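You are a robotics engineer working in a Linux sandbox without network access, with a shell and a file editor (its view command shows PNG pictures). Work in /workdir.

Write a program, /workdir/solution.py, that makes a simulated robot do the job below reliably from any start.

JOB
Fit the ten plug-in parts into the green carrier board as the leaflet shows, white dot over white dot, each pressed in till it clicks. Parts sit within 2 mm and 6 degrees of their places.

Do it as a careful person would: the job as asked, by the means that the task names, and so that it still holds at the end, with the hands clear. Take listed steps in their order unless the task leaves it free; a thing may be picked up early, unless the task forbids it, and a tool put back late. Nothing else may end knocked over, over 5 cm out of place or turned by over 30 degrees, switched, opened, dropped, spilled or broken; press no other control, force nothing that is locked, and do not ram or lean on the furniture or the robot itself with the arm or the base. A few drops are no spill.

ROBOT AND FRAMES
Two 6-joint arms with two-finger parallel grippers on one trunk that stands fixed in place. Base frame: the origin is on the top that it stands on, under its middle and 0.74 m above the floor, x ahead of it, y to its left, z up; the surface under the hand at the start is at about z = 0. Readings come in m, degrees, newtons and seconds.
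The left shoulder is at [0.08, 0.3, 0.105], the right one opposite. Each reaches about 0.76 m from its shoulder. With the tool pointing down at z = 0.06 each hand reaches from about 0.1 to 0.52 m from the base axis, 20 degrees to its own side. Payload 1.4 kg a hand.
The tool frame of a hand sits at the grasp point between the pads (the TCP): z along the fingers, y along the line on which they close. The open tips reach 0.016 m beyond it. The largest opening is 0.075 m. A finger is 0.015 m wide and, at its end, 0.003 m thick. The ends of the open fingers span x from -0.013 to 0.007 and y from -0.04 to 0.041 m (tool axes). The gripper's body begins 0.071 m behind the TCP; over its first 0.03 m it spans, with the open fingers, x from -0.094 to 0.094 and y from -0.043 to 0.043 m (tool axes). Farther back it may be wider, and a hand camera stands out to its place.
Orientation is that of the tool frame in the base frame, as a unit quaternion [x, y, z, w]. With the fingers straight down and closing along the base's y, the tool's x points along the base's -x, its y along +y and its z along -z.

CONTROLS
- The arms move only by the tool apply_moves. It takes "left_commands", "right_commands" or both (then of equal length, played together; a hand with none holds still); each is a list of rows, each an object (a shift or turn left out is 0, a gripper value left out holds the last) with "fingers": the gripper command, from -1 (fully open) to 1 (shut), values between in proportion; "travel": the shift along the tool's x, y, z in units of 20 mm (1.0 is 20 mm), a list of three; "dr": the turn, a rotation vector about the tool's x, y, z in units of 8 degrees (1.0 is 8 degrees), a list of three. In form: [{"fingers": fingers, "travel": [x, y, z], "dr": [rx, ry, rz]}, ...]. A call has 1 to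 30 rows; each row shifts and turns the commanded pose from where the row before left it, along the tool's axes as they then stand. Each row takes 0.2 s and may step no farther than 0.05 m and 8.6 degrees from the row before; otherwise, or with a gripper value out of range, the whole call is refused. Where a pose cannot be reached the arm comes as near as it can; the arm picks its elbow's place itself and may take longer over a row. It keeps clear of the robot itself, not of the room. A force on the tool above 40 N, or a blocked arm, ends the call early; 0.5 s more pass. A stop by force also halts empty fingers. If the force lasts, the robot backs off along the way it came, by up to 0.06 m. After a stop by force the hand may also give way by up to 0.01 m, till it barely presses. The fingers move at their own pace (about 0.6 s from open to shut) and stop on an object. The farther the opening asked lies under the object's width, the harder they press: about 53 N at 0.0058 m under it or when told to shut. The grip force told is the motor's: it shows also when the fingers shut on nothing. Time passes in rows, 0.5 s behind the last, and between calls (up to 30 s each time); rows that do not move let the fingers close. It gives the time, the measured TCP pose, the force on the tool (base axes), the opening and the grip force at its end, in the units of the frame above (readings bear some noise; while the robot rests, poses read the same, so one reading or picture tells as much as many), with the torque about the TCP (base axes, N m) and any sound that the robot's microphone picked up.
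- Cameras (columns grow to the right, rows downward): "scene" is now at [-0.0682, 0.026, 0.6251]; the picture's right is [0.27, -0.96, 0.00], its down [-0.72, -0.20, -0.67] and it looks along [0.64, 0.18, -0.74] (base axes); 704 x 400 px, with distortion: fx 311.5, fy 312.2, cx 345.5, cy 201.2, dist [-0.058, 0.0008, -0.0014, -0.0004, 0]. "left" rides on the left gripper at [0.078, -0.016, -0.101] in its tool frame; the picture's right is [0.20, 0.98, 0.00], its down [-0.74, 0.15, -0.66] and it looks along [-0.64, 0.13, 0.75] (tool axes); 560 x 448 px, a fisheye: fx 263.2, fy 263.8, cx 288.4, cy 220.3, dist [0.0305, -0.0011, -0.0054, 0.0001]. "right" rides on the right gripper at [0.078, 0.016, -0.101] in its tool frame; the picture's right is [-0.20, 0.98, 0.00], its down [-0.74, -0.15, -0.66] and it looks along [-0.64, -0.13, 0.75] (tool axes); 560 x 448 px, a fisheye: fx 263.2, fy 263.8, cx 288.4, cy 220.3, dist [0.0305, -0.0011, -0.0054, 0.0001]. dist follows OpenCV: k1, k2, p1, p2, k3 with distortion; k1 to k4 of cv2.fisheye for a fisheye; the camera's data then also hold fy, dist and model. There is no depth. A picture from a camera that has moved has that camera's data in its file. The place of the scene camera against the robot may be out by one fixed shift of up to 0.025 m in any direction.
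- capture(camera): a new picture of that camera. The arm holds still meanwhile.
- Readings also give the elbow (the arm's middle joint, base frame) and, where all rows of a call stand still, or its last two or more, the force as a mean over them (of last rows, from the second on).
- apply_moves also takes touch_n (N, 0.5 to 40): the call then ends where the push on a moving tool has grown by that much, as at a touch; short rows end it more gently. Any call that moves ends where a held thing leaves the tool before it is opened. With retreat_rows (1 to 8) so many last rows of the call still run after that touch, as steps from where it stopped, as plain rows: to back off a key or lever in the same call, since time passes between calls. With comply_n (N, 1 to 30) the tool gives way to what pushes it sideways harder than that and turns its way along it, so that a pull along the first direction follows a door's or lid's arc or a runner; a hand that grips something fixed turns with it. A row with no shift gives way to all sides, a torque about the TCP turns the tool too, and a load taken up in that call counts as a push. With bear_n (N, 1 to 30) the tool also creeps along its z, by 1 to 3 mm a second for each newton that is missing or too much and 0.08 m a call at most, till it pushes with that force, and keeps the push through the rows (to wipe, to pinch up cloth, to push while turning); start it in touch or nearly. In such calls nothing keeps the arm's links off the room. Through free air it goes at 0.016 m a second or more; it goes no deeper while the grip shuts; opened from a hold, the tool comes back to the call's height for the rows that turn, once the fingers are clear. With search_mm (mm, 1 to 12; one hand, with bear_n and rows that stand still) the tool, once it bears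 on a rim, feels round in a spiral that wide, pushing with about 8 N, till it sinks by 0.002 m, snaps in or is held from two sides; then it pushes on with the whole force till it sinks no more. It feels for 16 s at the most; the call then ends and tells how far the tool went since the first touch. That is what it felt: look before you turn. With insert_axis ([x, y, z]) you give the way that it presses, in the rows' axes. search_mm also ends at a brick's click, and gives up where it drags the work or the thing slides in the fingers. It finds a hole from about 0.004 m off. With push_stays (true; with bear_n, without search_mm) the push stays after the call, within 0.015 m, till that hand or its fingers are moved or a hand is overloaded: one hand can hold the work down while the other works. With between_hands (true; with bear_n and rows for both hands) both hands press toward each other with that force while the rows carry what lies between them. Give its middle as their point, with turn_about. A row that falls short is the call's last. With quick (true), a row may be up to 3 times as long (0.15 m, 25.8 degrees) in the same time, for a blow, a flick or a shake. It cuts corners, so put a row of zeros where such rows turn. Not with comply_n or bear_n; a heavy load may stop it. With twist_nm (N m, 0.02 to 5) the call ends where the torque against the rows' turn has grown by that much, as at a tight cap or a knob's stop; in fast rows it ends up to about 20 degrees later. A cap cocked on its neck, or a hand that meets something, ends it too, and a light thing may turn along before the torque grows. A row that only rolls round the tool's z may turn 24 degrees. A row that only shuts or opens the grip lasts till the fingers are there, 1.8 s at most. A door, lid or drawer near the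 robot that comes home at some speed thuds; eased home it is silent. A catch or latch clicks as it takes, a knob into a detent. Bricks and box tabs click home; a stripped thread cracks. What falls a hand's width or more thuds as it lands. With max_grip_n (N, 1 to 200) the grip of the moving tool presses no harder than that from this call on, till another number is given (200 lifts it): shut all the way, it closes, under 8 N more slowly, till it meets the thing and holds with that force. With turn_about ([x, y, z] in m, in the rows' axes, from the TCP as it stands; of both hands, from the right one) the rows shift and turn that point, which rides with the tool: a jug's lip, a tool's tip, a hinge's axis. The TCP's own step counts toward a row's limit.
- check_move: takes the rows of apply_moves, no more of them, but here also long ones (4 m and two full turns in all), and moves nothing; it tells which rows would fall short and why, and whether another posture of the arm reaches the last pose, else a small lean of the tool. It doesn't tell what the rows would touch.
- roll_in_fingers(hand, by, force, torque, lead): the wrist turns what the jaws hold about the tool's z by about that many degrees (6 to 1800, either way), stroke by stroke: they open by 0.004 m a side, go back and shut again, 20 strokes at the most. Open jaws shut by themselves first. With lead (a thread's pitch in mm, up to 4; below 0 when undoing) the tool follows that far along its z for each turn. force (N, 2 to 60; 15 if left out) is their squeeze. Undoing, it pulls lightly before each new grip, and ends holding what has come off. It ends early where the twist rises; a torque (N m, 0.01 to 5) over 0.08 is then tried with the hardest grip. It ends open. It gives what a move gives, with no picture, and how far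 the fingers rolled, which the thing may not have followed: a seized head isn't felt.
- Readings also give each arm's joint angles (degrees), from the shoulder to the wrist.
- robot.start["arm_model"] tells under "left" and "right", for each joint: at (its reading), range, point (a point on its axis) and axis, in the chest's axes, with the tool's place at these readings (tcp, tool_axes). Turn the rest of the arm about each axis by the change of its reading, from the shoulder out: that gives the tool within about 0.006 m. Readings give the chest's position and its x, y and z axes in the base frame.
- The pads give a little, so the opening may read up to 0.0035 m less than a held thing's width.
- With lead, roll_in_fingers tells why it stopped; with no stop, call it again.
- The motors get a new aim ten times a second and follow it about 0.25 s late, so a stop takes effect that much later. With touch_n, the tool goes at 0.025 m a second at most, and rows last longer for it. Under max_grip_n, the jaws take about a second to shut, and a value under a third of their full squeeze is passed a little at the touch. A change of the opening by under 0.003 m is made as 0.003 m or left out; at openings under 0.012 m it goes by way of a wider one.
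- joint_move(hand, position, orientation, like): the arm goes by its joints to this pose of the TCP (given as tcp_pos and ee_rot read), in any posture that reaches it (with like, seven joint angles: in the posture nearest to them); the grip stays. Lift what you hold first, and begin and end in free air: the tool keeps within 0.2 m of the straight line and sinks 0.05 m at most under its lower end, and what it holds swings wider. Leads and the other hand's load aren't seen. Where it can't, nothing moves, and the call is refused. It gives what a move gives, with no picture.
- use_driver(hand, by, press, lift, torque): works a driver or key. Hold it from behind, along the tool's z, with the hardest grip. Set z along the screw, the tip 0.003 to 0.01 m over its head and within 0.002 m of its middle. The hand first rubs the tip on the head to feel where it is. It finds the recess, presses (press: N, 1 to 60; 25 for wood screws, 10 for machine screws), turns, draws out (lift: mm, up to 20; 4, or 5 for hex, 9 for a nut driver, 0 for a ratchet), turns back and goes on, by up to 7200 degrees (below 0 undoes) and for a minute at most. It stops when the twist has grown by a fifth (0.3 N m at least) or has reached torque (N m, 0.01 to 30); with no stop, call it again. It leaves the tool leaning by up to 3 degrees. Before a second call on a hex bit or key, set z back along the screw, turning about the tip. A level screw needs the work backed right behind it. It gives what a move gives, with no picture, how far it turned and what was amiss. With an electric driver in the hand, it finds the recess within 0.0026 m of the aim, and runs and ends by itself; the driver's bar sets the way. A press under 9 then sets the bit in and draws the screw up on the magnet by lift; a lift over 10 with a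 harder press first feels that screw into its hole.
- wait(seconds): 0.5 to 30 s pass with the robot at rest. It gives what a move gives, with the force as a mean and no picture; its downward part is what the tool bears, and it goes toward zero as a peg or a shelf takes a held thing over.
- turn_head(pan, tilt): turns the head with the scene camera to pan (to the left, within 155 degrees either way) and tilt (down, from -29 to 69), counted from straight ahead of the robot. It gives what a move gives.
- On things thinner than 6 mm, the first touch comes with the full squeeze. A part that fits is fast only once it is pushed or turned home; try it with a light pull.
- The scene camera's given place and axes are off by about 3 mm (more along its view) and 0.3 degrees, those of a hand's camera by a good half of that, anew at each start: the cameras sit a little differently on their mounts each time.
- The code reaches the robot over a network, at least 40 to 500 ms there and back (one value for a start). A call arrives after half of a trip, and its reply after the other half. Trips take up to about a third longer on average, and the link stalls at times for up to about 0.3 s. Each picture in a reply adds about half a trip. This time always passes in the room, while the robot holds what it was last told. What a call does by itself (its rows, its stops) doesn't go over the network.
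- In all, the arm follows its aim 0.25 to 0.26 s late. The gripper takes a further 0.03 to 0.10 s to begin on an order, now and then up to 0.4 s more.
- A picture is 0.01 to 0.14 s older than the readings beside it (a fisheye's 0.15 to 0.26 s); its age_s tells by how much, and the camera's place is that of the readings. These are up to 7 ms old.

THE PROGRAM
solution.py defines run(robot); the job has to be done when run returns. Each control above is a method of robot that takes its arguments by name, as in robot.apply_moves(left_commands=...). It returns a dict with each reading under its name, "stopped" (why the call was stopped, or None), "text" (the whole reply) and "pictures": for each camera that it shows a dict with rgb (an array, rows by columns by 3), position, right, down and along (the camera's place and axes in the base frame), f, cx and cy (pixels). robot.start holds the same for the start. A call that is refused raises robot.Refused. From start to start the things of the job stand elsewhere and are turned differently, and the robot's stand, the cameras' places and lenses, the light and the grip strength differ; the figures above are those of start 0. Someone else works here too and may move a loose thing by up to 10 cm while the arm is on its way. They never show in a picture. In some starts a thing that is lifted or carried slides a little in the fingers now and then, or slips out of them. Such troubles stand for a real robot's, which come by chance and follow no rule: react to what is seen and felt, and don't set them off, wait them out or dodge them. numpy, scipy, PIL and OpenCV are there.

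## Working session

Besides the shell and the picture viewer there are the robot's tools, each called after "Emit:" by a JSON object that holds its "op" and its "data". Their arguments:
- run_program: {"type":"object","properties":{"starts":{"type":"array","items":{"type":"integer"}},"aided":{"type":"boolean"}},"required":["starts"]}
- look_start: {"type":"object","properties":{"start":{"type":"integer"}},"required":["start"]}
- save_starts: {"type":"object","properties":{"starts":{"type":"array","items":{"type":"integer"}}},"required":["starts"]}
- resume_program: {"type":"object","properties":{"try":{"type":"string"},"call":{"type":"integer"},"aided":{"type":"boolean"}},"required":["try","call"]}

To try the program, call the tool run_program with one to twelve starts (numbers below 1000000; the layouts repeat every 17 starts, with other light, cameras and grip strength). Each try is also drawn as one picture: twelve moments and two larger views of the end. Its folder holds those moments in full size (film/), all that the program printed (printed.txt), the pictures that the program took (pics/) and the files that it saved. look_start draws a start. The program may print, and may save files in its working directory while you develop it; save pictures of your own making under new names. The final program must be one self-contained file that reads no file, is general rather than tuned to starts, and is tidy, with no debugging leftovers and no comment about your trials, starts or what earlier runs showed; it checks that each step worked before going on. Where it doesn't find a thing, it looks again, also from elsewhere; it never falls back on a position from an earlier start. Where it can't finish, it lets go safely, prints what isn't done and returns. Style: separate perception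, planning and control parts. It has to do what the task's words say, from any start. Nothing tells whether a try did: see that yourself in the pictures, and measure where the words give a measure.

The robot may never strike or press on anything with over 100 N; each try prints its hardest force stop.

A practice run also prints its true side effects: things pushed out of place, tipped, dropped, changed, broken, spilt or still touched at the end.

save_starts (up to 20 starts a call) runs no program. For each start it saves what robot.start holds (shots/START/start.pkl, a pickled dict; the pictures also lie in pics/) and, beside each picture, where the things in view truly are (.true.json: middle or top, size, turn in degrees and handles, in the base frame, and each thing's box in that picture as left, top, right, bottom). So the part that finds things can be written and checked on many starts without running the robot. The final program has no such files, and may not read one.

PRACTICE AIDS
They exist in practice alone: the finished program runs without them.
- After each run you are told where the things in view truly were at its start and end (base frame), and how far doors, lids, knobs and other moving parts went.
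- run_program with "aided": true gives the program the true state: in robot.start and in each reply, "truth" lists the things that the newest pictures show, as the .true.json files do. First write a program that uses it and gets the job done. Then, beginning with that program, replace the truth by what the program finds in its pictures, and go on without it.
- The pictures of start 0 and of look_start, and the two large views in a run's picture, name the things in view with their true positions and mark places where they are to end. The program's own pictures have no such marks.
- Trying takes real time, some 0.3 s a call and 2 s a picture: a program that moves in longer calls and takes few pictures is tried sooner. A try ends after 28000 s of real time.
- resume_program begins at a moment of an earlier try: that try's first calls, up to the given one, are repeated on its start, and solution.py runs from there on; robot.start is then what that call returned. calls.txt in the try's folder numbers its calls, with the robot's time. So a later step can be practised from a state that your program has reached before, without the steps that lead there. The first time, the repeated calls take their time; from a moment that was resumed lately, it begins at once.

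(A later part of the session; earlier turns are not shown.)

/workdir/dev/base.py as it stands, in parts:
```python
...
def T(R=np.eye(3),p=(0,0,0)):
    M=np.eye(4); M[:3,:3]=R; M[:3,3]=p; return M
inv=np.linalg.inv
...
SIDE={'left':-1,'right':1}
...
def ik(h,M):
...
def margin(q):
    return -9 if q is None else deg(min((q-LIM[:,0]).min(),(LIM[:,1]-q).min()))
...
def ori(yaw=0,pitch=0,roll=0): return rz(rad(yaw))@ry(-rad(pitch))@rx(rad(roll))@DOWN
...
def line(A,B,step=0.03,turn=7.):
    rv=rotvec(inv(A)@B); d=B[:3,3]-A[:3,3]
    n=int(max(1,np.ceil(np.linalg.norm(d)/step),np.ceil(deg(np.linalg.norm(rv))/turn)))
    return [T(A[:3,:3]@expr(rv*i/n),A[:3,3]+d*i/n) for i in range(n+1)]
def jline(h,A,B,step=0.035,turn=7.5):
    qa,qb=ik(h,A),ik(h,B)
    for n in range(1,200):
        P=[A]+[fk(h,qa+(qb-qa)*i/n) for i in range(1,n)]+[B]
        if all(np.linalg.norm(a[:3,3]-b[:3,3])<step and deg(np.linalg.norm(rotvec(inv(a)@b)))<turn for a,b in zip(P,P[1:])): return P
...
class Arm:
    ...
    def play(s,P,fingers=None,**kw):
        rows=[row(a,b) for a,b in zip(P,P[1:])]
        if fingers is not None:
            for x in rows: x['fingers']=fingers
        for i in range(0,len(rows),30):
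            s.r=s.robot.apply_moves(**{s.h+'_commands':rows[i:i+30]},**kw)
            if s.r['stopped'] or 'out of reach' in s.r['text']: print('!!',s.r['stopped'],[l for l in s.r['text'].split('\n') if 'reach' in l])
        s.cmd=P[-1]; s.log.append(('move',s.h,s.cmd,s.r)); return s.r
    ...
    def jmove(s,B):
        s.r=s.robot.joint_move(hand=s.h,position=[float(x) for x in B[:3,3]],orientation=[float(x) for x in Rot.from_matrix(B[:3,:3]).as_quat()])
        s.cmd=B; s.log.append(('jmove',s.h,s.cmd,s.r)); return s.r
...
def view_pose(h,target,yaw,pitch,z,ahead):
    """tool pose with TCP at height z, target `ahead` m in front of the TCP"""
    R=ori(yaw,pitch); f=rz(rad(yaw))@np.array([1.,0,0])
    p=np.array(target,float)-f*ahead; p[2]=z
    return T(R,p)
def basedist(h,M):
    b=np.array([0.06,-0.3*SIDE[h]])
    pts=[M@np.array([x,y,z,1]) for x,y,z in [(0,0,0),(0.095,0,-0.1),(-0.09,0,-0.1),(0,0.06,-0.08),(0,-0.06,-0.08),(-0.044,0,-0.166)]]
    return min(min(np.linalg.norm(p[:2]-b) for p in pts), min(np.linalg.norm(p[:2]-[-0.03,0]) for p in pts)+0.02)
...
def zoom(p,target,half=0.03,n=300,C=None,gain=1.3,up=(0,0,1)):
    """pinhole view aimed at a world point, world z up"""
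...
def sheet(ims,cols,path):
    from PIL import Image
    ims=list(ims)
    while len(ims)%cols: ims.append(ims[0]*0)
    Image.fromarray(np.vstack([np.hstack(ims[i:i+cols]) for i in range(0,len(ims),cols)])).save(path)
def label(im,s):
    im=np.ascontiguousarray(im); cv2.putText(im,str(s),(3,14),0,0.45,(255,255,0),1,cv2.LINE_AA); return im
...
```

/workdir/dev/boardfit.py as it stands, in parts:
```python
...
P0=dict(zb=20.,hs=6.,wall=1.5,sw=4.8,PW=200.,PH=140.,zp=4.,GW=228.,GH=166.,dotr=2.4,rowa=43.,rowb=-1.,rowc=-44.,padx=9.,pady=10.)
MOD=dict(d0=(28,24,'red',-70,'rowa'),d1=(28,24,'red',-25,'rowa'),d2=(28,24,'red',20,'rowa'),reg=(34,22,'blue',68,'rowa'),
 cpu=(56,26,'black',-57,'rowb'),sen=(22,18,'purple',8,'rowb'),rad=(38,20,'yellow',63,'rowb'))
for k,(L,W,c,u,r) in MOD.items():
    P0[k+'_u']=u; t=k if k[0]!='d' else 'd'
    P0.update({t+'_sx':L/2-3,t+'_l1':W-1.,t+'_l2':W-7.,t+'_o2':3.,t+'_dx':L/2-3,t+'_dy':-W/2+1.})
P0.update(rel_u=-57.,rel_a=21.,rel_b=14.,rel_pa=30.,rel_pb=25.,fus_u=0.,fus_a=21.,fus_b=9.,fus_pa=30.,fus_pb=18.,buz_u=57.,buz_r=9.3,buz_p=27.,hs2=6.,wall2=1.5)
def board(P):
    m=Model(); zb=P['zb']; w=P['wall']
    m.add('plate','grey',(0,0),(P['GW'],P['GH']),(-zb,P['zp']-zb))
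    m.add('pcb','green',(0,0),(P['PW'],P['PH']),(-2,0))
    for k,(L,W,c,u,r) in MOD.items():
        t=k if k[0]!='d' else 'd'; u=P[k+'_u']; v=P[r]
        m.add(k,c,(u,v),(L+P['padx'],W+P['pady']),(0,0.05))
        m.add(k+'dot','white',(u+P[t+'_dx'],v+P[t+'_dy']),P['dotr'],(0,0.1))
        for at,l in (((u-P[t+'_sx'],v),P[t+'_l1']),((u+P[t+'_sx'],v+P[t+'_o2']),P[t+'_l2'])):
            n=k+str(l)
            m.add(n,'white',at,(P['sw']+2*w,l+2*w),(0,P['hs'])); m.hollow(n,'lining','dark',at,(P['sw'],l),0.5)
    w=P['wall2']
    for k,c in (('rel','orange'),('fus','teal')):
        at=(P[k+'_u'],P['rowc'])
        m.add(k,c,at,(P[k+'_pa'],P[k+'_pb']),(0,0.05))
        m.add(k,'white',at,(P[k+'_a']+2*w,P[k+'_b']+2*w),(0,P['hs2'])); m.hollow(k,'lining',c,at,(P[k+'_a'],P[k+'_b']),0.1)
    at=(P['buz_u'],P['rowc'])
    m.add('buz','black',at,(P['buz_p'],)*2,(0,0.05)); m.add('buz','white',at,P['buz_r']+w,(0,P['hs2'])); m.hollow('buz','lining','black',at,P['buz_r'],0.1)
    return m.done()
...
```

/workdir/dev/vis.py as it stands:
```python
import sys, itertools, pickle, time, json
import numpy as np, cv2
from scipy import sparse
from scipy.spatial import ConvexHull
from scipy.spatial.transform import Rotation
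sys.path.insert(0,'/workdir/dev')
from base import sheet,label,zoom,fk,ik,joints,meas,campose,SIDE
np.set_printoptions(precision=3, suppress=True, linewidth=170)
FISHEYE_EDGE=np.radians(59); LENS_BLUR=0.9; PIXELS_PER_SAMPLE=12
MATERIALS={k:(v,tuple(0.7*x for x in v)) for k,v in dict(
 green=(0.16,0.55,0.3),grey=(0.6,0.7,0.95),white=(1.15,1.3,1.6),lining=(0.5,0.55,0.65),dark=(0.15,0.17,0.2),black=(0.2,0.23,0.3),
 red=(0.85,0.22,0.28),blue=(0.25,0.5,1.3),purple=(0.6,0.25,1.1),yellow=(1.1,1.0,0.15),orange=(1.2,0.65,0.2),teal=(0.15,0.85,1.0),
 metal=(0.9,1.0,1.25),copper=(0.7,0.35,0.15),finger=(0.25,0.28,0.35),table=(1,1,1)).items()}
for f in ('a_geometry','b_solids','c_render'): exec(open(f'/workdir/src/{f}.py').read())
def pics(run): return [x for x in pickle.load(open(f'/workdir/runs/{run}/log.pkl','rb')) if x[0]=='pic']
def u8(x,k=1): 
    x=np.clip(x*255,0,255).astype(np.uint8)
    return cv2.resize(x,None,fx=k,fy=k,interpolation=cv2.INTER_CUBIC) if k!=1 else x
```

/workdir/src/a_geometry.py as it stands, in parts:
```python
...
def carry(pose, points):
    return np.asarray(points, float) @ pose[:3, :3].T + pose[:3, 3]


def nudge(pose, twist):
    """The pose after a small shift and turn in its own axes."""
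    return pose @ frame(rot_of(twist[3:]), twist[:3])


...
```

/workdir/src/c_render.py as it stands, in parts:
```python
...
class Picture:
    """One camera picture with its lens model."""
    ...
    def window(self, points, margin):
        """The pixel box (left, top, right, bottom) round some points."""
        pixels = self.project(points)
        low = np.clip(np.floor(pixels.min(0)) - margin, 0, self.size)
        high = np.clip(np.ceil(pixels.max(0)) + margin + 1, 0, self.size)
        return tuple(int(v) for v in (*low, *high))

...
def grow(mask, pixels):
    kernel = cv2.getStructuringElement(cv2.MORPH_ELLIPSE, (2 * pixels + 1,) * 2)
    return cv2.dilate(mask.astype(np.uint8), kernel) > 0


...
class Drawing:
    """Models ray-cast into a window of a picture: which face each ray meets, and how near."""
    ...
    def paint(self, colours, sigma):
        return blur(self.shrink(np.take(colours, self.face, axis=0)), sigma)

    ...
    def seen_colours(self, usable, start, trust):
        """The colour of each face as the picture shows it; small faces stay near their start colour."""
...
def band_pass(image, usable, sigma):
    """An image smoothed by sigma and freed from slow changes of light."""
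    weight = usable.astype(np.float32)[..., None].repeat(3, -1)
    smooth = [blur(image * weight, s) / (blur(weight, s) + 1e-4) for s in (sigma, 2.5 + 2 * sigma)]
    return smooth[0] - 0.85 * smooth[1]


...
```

```bash
cd /workdir/dev; cat >> vis.py <<'EOF'
def refine(build,P,free,views,iters=3,step=0.2,sg=0.6,fine=3,prior=2.0,extra=None,poseprior=None):
    """views: list of [pic,pose,usable]; optimises model parameters, poses marginalised"""
    P=dict(P); P00=dict(P)
    for it in range(iters):
        n=len(free); HH=np.zeros((n,n)); gg=np.zeros(n); model=build(P); store=[]; tot=[]
        alts=[(build({**P,k:P[k]+step}),build({**P,k:P[k]-step})) for k in free]
        for v in views:
            pic,pose,usable=v[:3]; others=list(v[3]) if len(v)>3 else []
            win=pic.window(carry(pose,model.outline),8); us=usable[win[1]:win[3],win[0]:win[2]]
            d=Drawing(pic,[(model,pose)]+others,win,fine); col=d.seen_colours(us,d.expected*np.float32((0.6,0.5,0.37)),1)
            bp=lambda dd: band_pass(dd.paint(col,LENS_BLUR),us,sg)
            S=bp(d); r=band_pass(pic.rgb[d.pixels],us,sg)-S; ok=~grow(~us,2)
            J=[(bp(Drawing(pic,[(a,pose)]+others,win,fine))-bp(Drawing(pic,[(b,pose)]+others,win,fine)))[ok].ravel()/(2*step) for a,b in alts]
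            sc=np.r_[[2e-4]*3,[2e-4/norm(model.high[:2])*1.5]*3]
            J+=[(bp(Drawing(pic,[(model,nudge(pose,e))]+others,win,fine))-bp(Drawing(pic,[(model,nudge(pose,-e))]+others,win,fine)))[ok].ravel()/2 for e in np.diag(sc)]
            J=np.array(J); r=r[ok]; s2=(r**2).sum(1); w=np.repeat(1/(1+s2/0.004),3); r=r.ravel(); tot.append(np.sqrt(s2.mean()))
            H=((J*w)@J.T).astype(float)/0.0005/12; g=((J*w)@r).astype(float)/0.0005/12
            Hp=inv(H[n:,n:]+1e-3*np.eye(6)); HH+=H[:n,:n]-H[:n,n:]@Hp@H[n:,:n]; gg+=g[:n]-H[:n,n:]@Hp@g[n:]
            store.append((Hp,g[n:],H[n:,:n],sc))
        HH+=np.eye(n)/prior**2; gg-=np.array([P[k]-P00[k] for k in free])/prior**2
        dx=np.linalg.solve(HH,gg); sd=np.sqrt(np.diag(inv(HH)))
        dx=np.clip(dx,-1.5,1.5)
        for k,x in zip(free,dx): P[k]+=float(x)
        for v,(Hp,g,Hx,sc) in zip(views,store): v[1]=nudge(v[1],Hp@(g-Hx@dx)*sc)
        print('iter',it,'rms',round(float(np.mean(tot)),4),'max step',round(abs(dx).max(),2),flush=True)
    print(', '.join(f'{k}={P[k]:.2f}'+(f'(±{s:.1f})' if s>0.12 else '') for k,s in zip(free,sd)))
    return P
def compare(pic,items,usable,margin=8,k=2,size=None,gain=1.3):
    model,pose=items[0]; win=pic.window(carry(pose,model.outline),margin); d=Drawing(pic,items,win,3); us=usable[d.pixels]
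    col=d.seen_colours(us,d.expected*np.float32((0.6,0.5,0.37)),1); S=d.paint(col,LENS_BLUR); I=pic.rgb[d.pixels]
    out=[u8(x[::-1,::-1],k) for x in (I*gain,S*gain,(0.5+2*(I-S))*us[...,None])]
    if size:
        f=size/max(out[0].shape[:2]); out=[cv2.resize(o,None,fx=f,fy=f,interpolation=cv2.INTER_CUBIC) for o in out]
        out=[np.pad(o[:size,:size],((0,size-min(size,o.shape[0])),(0,size-min(size,o.shape[1])),(0,0))) for o in out]
    return out
EOF
cat > br.py <<'EOF'
from boardfit import *
L=pics('005_start6'); out,G=pickle.load(open('bposes.pkl','rb'))
views=[]
for n in (0,2,5,7,10,12,15,16,53,58,61,64,66,69):
    pic=Picture(L[n][2]); views.append([pic,out[n][0],pic.valid&~G[L[n][1]]])
free=[k for k in P0 if k not in ('zb','PW','rowb','GW','GH')]
free=[k for k in free if k!='fus_u']+['PW']
free.remove('buz_u')
P=refine(board,P0,free+['rowb','fus_u','GW','GH'],views,4,step=0.25,fine=2,prior=3)
pickle.dump((P,[v[1] for v in views]),open('bP.pkl','wb'))
v=views[7]; sheet(compare(v[0],[(board(P),v[1])],v[2]),1,'/workdir/pics/a.png')
EOF
time python3 br.py
```

```text
iter 0 rms 0.073 max step 1.35
iter 1 rms 0.0676 max step 0.36
iter 2 rms 0.0639 max step 0.26
iter 3 rms 0.0617 max step 0.24
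hs=5.59, wall=2.08, sw=5.13, PH=138.99, zp=4.64, dotr=2.42, rowa=43.72, rowc=-44.04, padx=9.07, pady=8.97, d0_u=-70.19, d_sx=11.19, d_l1=23.47, d_l2=17.69, d_o2=2.90, d_dx=11.19, d_dy=-10.44, d1_u=-25.17, d2_u=19.85, reg_u=67.77, reg_sx=14.13, reg_l1=21.52, reg_l2=15.68, reg_o2=2.94, reg_dx=14.08, reg_dy=-9.39, cpu_u=-56.82, cpu_sx=25.01, cpu_l1=25.41, cpu_l2=19.50, cpu_o2=3.01, cpu_dx=25.09, cpu_dy=-11.56, sen_u=8.02, sen_sx=8.26, sen_l1=17.74, sen_l2=11.90, sen_o2=2.94, sen_dx=8.37, sen_dy=-7.62, rad_u=62.90, rad_sx=16.11, rad_l1=19.77, rad_l2=13.91, rad_o2=2.95, rad_dx=16.15, rad_dy=-8.54, rel_u=-56.88, rel_a=20.13, rel_b=14.04, rel_pa=29.94, rel_pb=23.75, fus_a=20.10, fus_b=9.13, fus_pa=30.40, fus_pb=19.10, buz_r=9.17, buz_p=25.58, hs2=5.71, wall2=2.06, PW=199.70, rowb=-0.97, fus_u=0.11, GW=227.81, GH=167.00
real	2m56.591s
user	5m14.982s
sys	0m33.787s
```

View /workdir/pics/a.png

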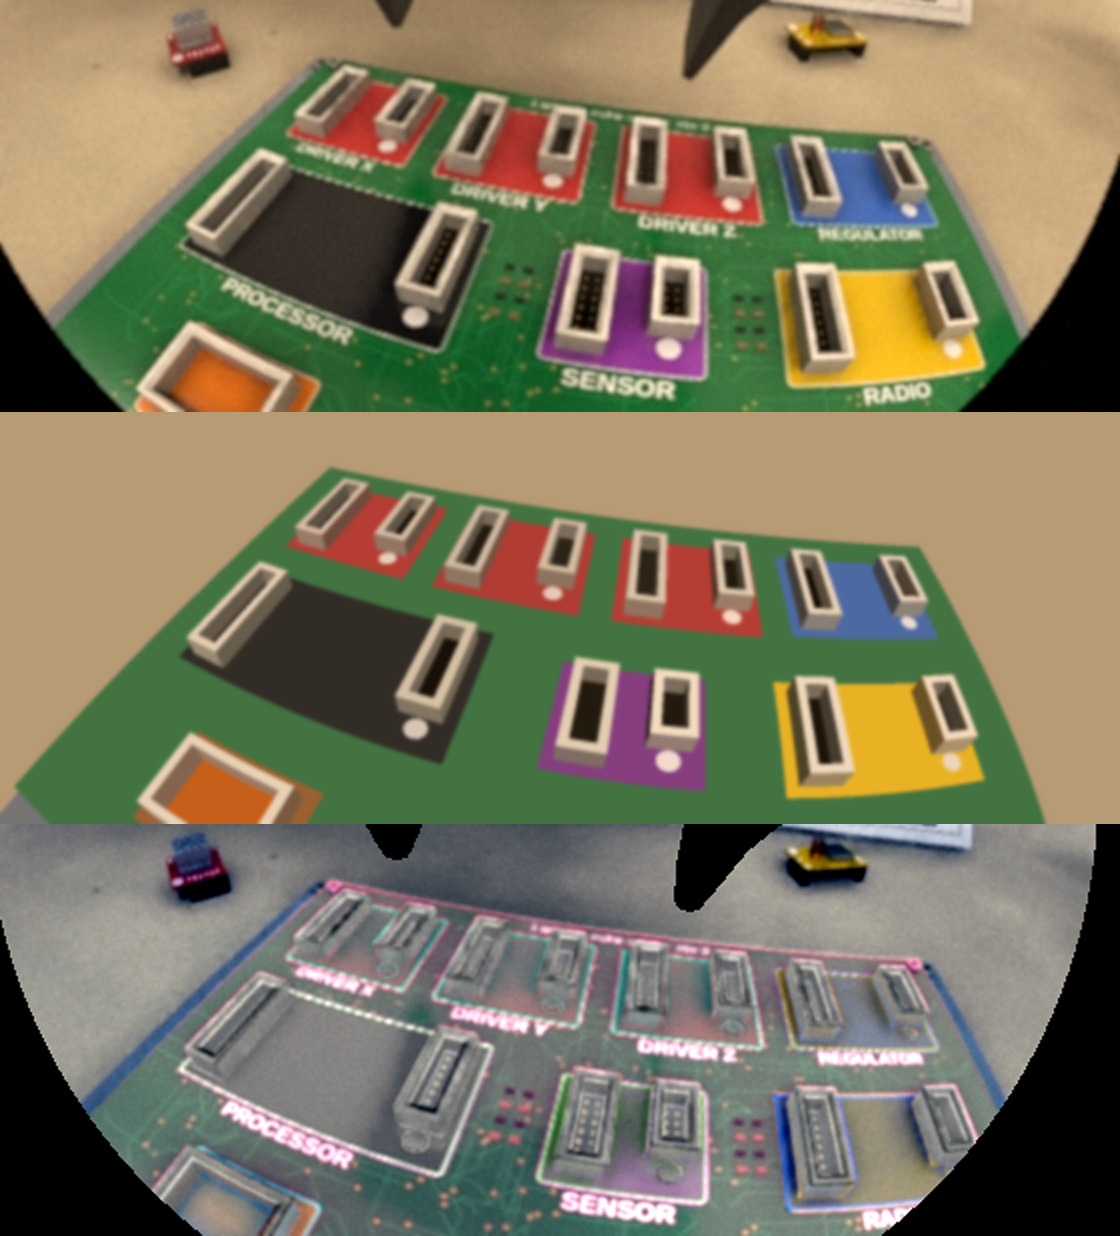

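```bash
cd /workdir/dev; python3 - <<'EOF'
import re
s=open('boardfit.py').read()
s=s.replace("        m.add(k,c,(u,v),(L+P['padx'],W+P['pady']),(0,0.05))\n","        patch(k,c,(u,v),(L+P['pad'],W+P['pad']))\n")
s=s.replace("        m.add(k,c,at,(P[k+'_pa'],P[k+'_pb']),(0,0.05))\n","        patch(k,c,at,(P[k+'_pa'],P[k+'_pb']))\n")
s=s.replace("m.add('buz','black',at,(P['buz_p'],)*2,(0,0.05));","patch('buz','black',at,(P['buz_p'],)*2);")
s=s.replace("    for k,(L,W,c,u,r) in MOD.items():\n        t=k if k[0]!='d' else 'd'; u=P","""    def patch(k,c,at,size):
        m.add('line','white',at,np.add(size,2*P['line']),(0,0.03)); m.add(k,c,at,size,(0,0.06))
        t=k if k[0]!='d' else 'd'
        m.add('text','metal',(at[0],at[1]-size[1]/2-P['ty']),(P[t+'_tw'],P['th']),(0,0.03))
    for k,(L,W,c,u,r) in MOD.items():
        t=k if k[0]!='d' else 'd'; u=P""")
s=s.replace("def board(P):","P0.update(pad=8.5,line=0.5,ty=4.,th=3.2,d_tw=24.,reg_tw=31.,cpu_tw=31.,sen_tw=21.,rad_tw=16.,rel_tw=16.,fus_tw=13.,buz_tw=20.,pt=2.)\ndef board(P):")
s=s.replace("(-2,0))","(-P['pt'],0))")
open('boardfit.py','w').write(s)
EOF
cat > br2.py <<'EOF'
from boardfit import *
import vis
L=pics('005_start6'); out,G=pickle.load(open('bposes.pkl','rb'))
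P,poses=pickle.load(open('bP.pkl','rb')); P={**P0,**P}; P['zp']=12.
views=[]
for n,pose in zip((0,2,5,7,10,12,15,16,53,58,61,64,66,69),poses):
    pic=Picture(L[n][2]); views.append([pic,pose,pic.valid&~G[L[n][1]]])
m=board(P)
for v in (views[7],views[6],views[10],views[12]):
    pic,pose,us=v; win=pic.window(carry(pose,m.outline),8); d=Drawing(pic,[(m,pose)],win,3); us=us[d.pixels]; I=pic.rgb[d.pixels]
    rgb0=pic.rgb.copy()
    for g in (1,1.5,2.2):
        res=[]
        for sg in (0.5,0.7,0.9,1.1):
            vis.LENS_BLUR=sg; pic.rgb=rgb0**g
            col=d.seen_colours(us,(d.expected*np.float32((0.6,0.5,0.37)))**g,0.5); S=d.paint(col,sg)**(1/g)
            r=band_pass(I-S,us,0.3)[us]; res.append(np.abs(r).mean())
        print(g,np.round(np.array(res)*100,3))
    pic.rgb=rgb0
vis.LENS_BLUR=0.9
v=views[7]; sheet(compare(v[0],[(m,v[1])],v[2])[::2]+[np.zeros((1,1120,3),np.uint8)]*0,1,'/workdir/pics/a.png')
EOF
python3 br2.py
```

```text
1 [2.193 2.021 1.909 1.847]
1.5 [2.172 2.001 1.903 1.865]
2.2 [2.174 2.028 1.979 1.989]
1 [2.05  1.882 1.774 1.712]
1.5 [2.037 1.868 1.773 1.739]
2.2 [2.042 1.899 1.867 1.899]
1 [1.99  1.911 1.898 1.922]
1.5 [1.987 1.938 1.95  1.997]
2.2 [2.028 2.042 2.101 2.176]
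1 [2.114 2.044 2.042 2.079]
1.5 [2.126 2.087 2.116 2.179]
2.2 [2.188 2.222 2.291 2.382]
```

View /workdir/pics/a.png

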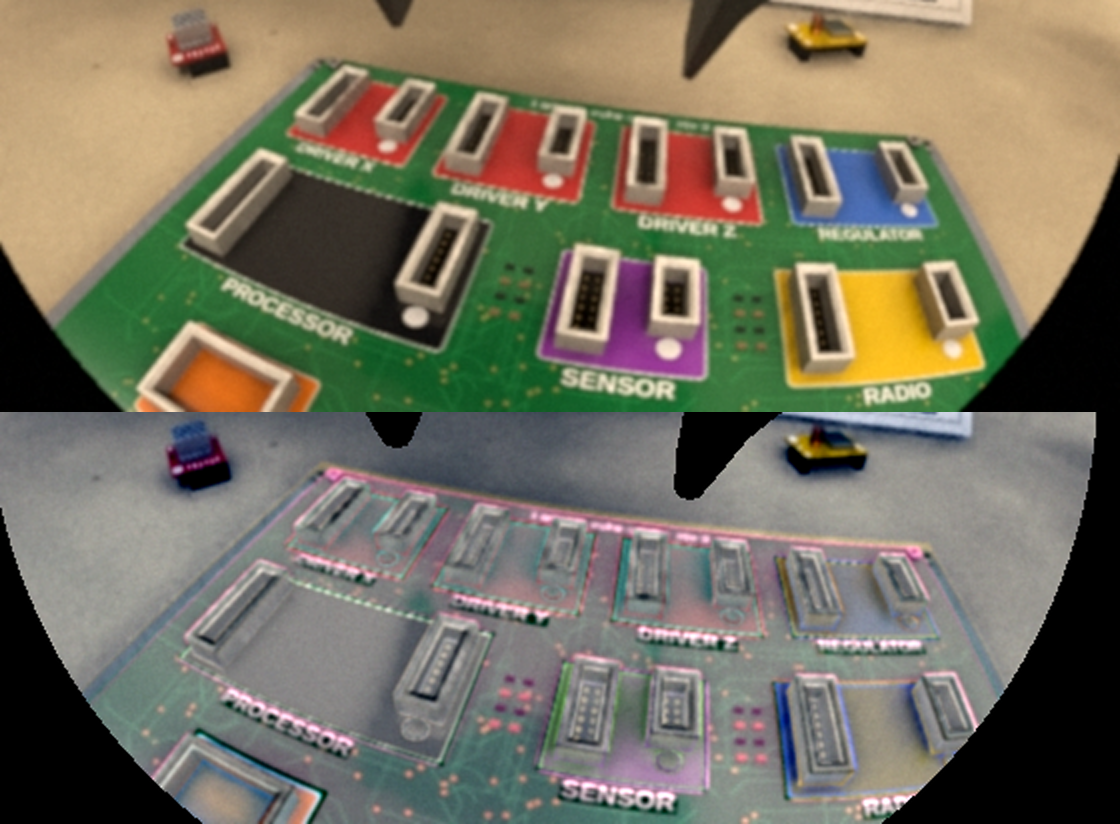

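```bash
cd /workdir/dev; sed -i 's/LENS_BLUR=0.9/LENS_BLUR=1.0/; 1i import os; os.environ.setdefault("OPENBLAS_NUM_THREADS","1")' vis.py
cat > br3.py <<'EOF'
from boardfit import *
cv2.setNumThreads(1)
L=pics('005_start6'); out,G=pickle.load(open('bposes.pkl','rb'))
P,poses=pickle.load(open('bP.pkl','rb')); P={**P0,**P}; P['zp']=10.; P['hs']=P['hs2']=5.9; P['ty']=3.6
views=[]
for n,pose in zip((0,2,5,7,10,12,15,16,53,58,61,64,66,69),poses):
    pic=Picture(L[n][2]); views.append([pic,pose,pic.valid&~G[L[n][1]]])
free=[k for k in P0 if k not in ('zb','rowb','rel_u','buz_u','padx','pady','line')]
P=refine(board,P,free,views,6,step=0.35,fine=2,prior=3)
pickle.dump((P,[v[1] for v in views]),open('bP2.pkl','wb'))
EOF
nohup python3 br3.py > br3.log 2>&1 &
cd /workdir; cat > solution.py <<'EOF'
import sys; sys.path.insert(0,'/workdir/dev')
from base import *
def run(robot):
    log=[]
    A={h:Arm(robot,h,log) for h in SIDE}
    home={h:T(ori(0,0),(0.33,-0.36*SIDE[h],0.11)) for h in SIDE}
    for h in SIDE: A[h].jmove(home[h])
    things=robot.start['truth']
    def visit(a,M,tag):
        up=lambda X:T(X[:3,:3],(X[0,3],X[1,3],max(X[2,3],0.085)))
        if margin(ik(a.h,M))<3 or margin(ik(a.h,up(M)))<2 or basedist(a.h,M)<0.13 or M[0,3]>0.47: return False
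        P=line(a.cmd,up(a.cmd))+jline(a.h,up(a.cmd),up(M))[1:]+line(up(M),M)[1:]
        if min(p[2,3] for p in P)<0.04: return False
        a.play(P); time.sleep(0.2); a.pic(tag=tag); return True
    for h in SIDE:
        a=A[h]
        for i,t in enumerate(things):
            if t['name'][:3] not in ('reg','rad','mot','pro'): continue
            if t['name'].startswith('motor'): continue
            for yaw in range(-150,181,40):
                for pitch,z,ahead in [(32,0.05,-0.02),(0,0.05,-0.05)][:(1 if (yaw+150)%120 else 2)]:
                    if abs(t['centre'][1]+0.3*SIDE[h])<0.42:
                        visit(a,view_pose(h,t['centre'],yaw,pitch,z,ahead),(i,t['name']))
        visit(a,home[h],'home')
    # the grippers, each seen by the other
    a,b=A['left'],A['right']
    for w in (-1,-0.5,0,0.5,1):
        for x in (a,b):
            x.play([x.cmd]*7,fingers=w); x.pic(tag=('fingers',w))
    b.play([b.cmd]*5,fingers=-1)
    a.play([a.cmd]*5,fingers=0)
    b.jmove(T(ori(70,70),(0.30,-0.07,0.17)))
    for yaw in (-40,-130,40):
        a.jmove(T(ori(yaw,0),(0.31,0.09,0.10))); b.pic(tag='gripper'); a.pic(cam='scene',tag='gripper')
    pickle.dump(log, open('log.pkl','wb'))
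EOF
```

```text
(no output)
```

Emit:
{"op": "run_program", "data": {"starts": [4], "aided": true}}

```text
start 4: the program ran to its end; ended at 148 s after 98 calls; force stops 0; side effects: none; picture: runs/006_start4/film.png
truly, at the start (base frame, m): motor driver module middle [0.438, 0.19, 0.011], turned 96.0 degrees; motor driver module middle [0.183, 0.24, 0.011], turned -175.0 degrees; motor driver module middle [0.424, -0.142, 0.011], turned 36.0 degrees; regulator module middle [0.333, -0.093, 0.01], turned -92.0 degrees; processor module middle [0.175, 0.006, 0.007], turned 48.0 degrees; motion sensor module middle [0.418, 0.323, 0.009], turned -1.0 degrees; radio module middle [0.138, -0.179, 0.01], turned -37.0 degrees; power relay middle [0.436, 0.083, 0.009], turned -44.0 degrees; fuse cartridge middle [0.362, 0.237, 0.005], turned 78.0 degrees; round buzzer middle [0.236, -0.108, 0.009], turned 26.0 degrees; leaflet middle [0.594, 0.005, 0.133], turned -96.0 degrees
truly, at the end (base frame, m): motor driver module middle [0.438, 0.19, 0.011], turned 96.0 degrees; motor driver module middle [0.183, 0.24, 0.011], turned -175.0 degrees; regulator module middle [0.333, -0.093, 0.01], turned -92.0 degrees; processor module middle [0.175, 0.006, 0.007], turned 48.0 degrees; motion sensor module middle [0.418, 0.323, 0.009], turned -1.0 degrees; radio module middle [0.138, -0.179, 0.01], turned -37.0 degrees; power relay middle [0.436, 0.083, 0.009], turned -44.0 degrees; fuse cartridge middle [0.362, 0.237, 0.005], turned 78.0 degrees; round buzzer middle [0.236, -0.108, 0.009], turned 26.0 degrees; leaflet middle [0.594, 0.005, 0.133], turned -96.0 degrees
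```

```bash
cd /workdir/dev; python3 - <<'EOF'
from vis import *
from collections import Counter
L=pics('006_start4'); print(Counter(x[4] for x in L))
th=json.load(open('/workdir/shots/4/pics/000_scene.true.json'))['things']
ims=[]
for i in (3,6):
    k=0
    for n,x in enumerate(L):
        if isinstance(x[4],tuple) and x[4][0]==i and k<10:
            ims.append(label(zoom(x[2],th[i]['centre'],0.037,gain=1.1),n)); k+=1
sheet(ims,5,'/workdir/pics/a.png')
ims=[label(np.clip((x[2]['rgb'][::-1,::-1]/255)**0.6*255,0,255).astype(np.uint8),n) for n,x in enumerate(L) if x[4]=='gripper' and x[1]!='scene']
ims+=[label(np.clip((x[2]['rgb'][::-1,::-1]/255)**0.6*255,0,255).astype(np.uint8),n) for n,x in enumerate(L) if x[4][0]=='fingers' and x[1]=='left'][::2]
sheet(ims,3,'/workdir/pics/b.png')
for n,x in enumerate(L):
    if x[4][0]=='fingers': print(n,x[1],x[4],x[3][x[1]+'_width'],x[3][x[1]+'_gripper_force'])
EOF
```

```text
Counter({(4, 'processor module'): 12, (3, 'regulator module'): 11, (5, 'motion sensor module'): 7, 'gripper': 6, 'home': 2, ('fingers', -1): 2, ('fingers', -0.5): 2, ('fingers', 0): 2, ('fingers', 0.5): 2, ('fingers', 1): 2})
32 left ('fingers', -1) 0.0751 0.1
33 right ('fingers', -1) 0.0751 0.0
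34 left ('fingers', -0.5) 0.056 0.0
35 right ('fingers', -0.5) 0.056 0.0
36 left ('fingers', 0) 0.038 0.0
37 right ('fingers', 0) 0.038 0.1
38 left ('fingers', 0.5) 0.0191 0.2
39 right ('fingers', 0.5) 0.0191 0.1
40 left ('fingers', 1) 0.0 41.9
41 right ('fingers', 1) 0.0 41.9
```

View /workdir/pics/a.png

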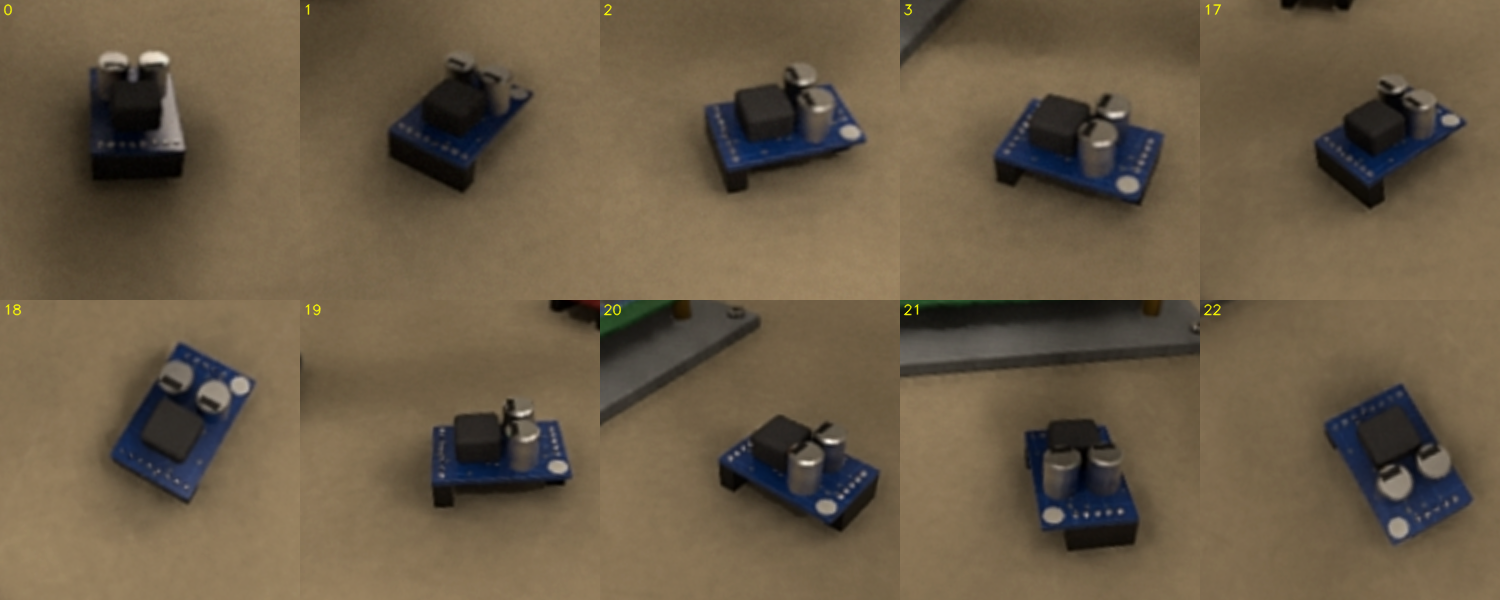

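View /workdir/pics/b.png

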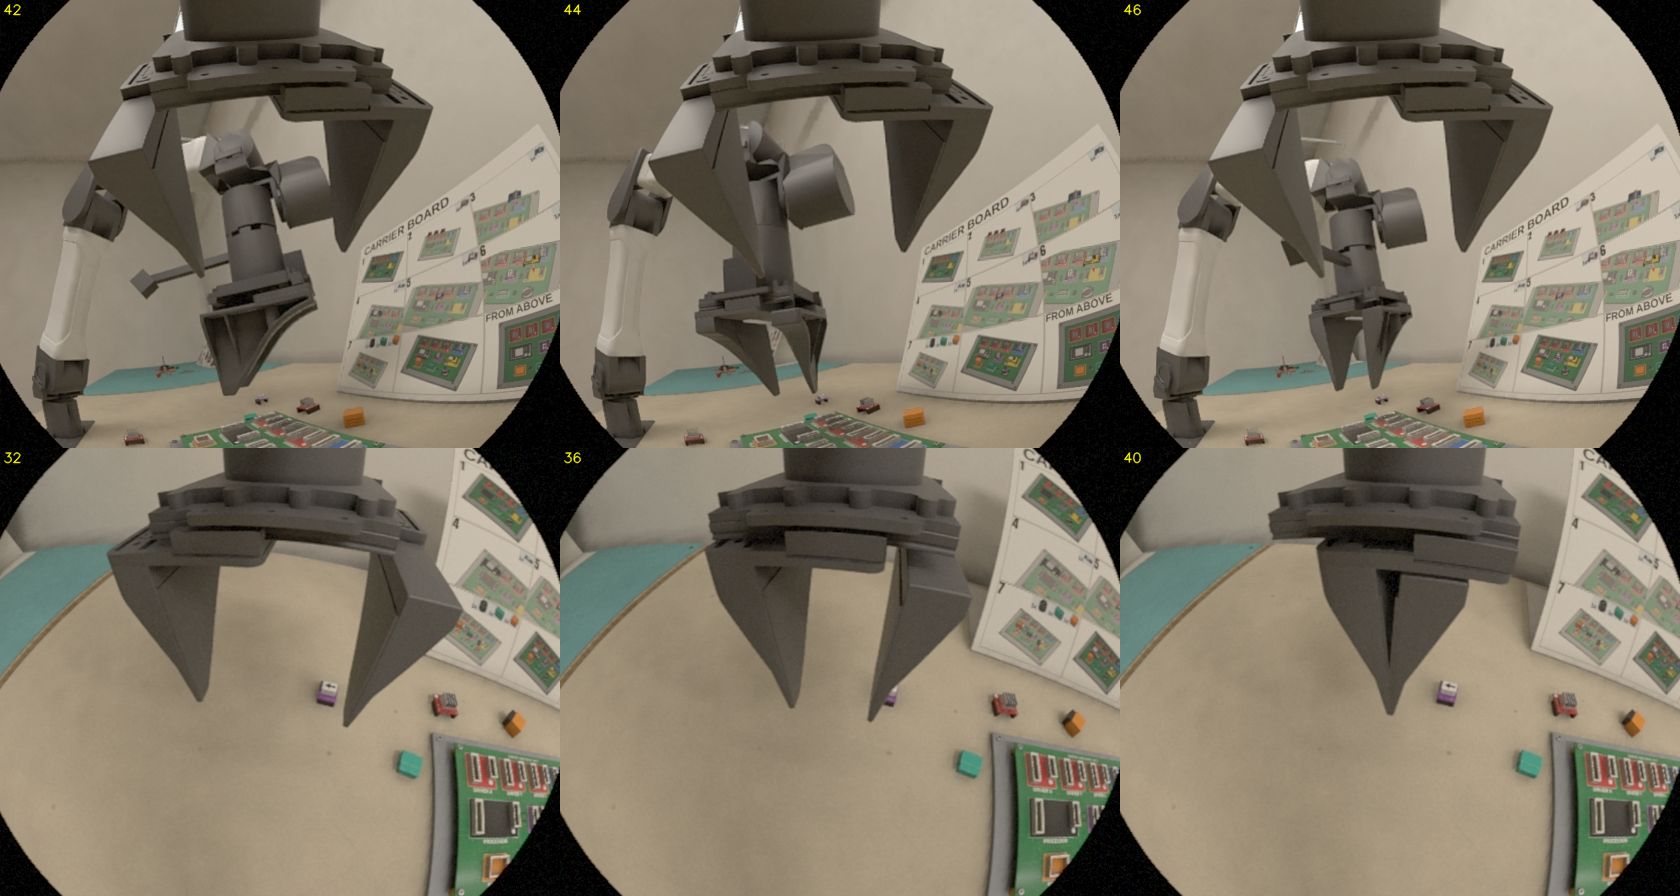

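```bash
cd /workdir/dev; sleep 120; cat br3.log
```

```text
iter 0 rms 0.0532 max step 0.75
iter 1 rms 0.05 max step 0.71
iter 2 rms 0.0486 max step 0.78
iter 3 rms 0.048 max step 0.81
```

```bash
cd /workdir/dev; while pgrep -f br3.py >/dev/null; do sleep 3; done; cat br3.log
```

```text
iter 0 rms 0.0532 max step 0.75
iter 1 rms 0.05 max step 0.71
iter 2 rms 0.0486 max step 0.78
iter 3 rms 0.048 max step 0.81
iter 4 rms 0.0477 max step 0.86
iter 5 rms 0.0476 max step 0.85
hs=5.54, wall=2.16, sw=5.21, PW=199.59, PH=138.18, zp=9.20, GW=232.47, GH=167.14, dotr=2.38, rowa=43.90, rowc=-44.05, d0_u=-70.34, d_sx=11.26, d_l1=23.75, d_l2=17.90, d_o2=2.97, d_dx=11.24, d_dy=-10.50, d1_u=-25.31, d2_u=19.73, reg_u=67.65, reg_sx=14.16, reg_l1=21.76, reg_l2=15.99, reg_o2=2.99, reg_dx=14.21, reg_dy=-9.51, cpu_u=-56.77, cpu_sx=25.01, cpu_l1=25.78, cpu_l2=19.87, cpu_o2=2.91, cpu_dx=25.03, cpu_dy=-11.54, sen_u=7.99, sen_sx=8.33, sen_l1=17.85, sen_l2=12.09, sen_o2=2.96, sen_dx=8.34, sen_dy=-7.57, rad_u=62.85, rad_sx=16.15, rad_l1=19.82, rad_l2=13.96, rad_o2=2.96, rad_dx=16.17, rad_dy=-8.54, rel_a=19.82, rel_b=13.92, rel_pa=28.51, rel_pb=22.65, fus_u=0.13, fus_a=19.78, fus_b=9.02, fus_pa=28.64, fus_pb=17.54, buz_r=9.11, buz_p=26.43, hs2=5.58, wall2=2.25, pad=8.24, ty=3.30, th=3.66, d_tw=23.51, reg_tw=30.16, cpu_tw=31.04, sen_tw=20.11, rad_tw=15.83, rel_tw=16.40, fus_tw=12.88, buz_tw=20.38, pt=1.51
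```

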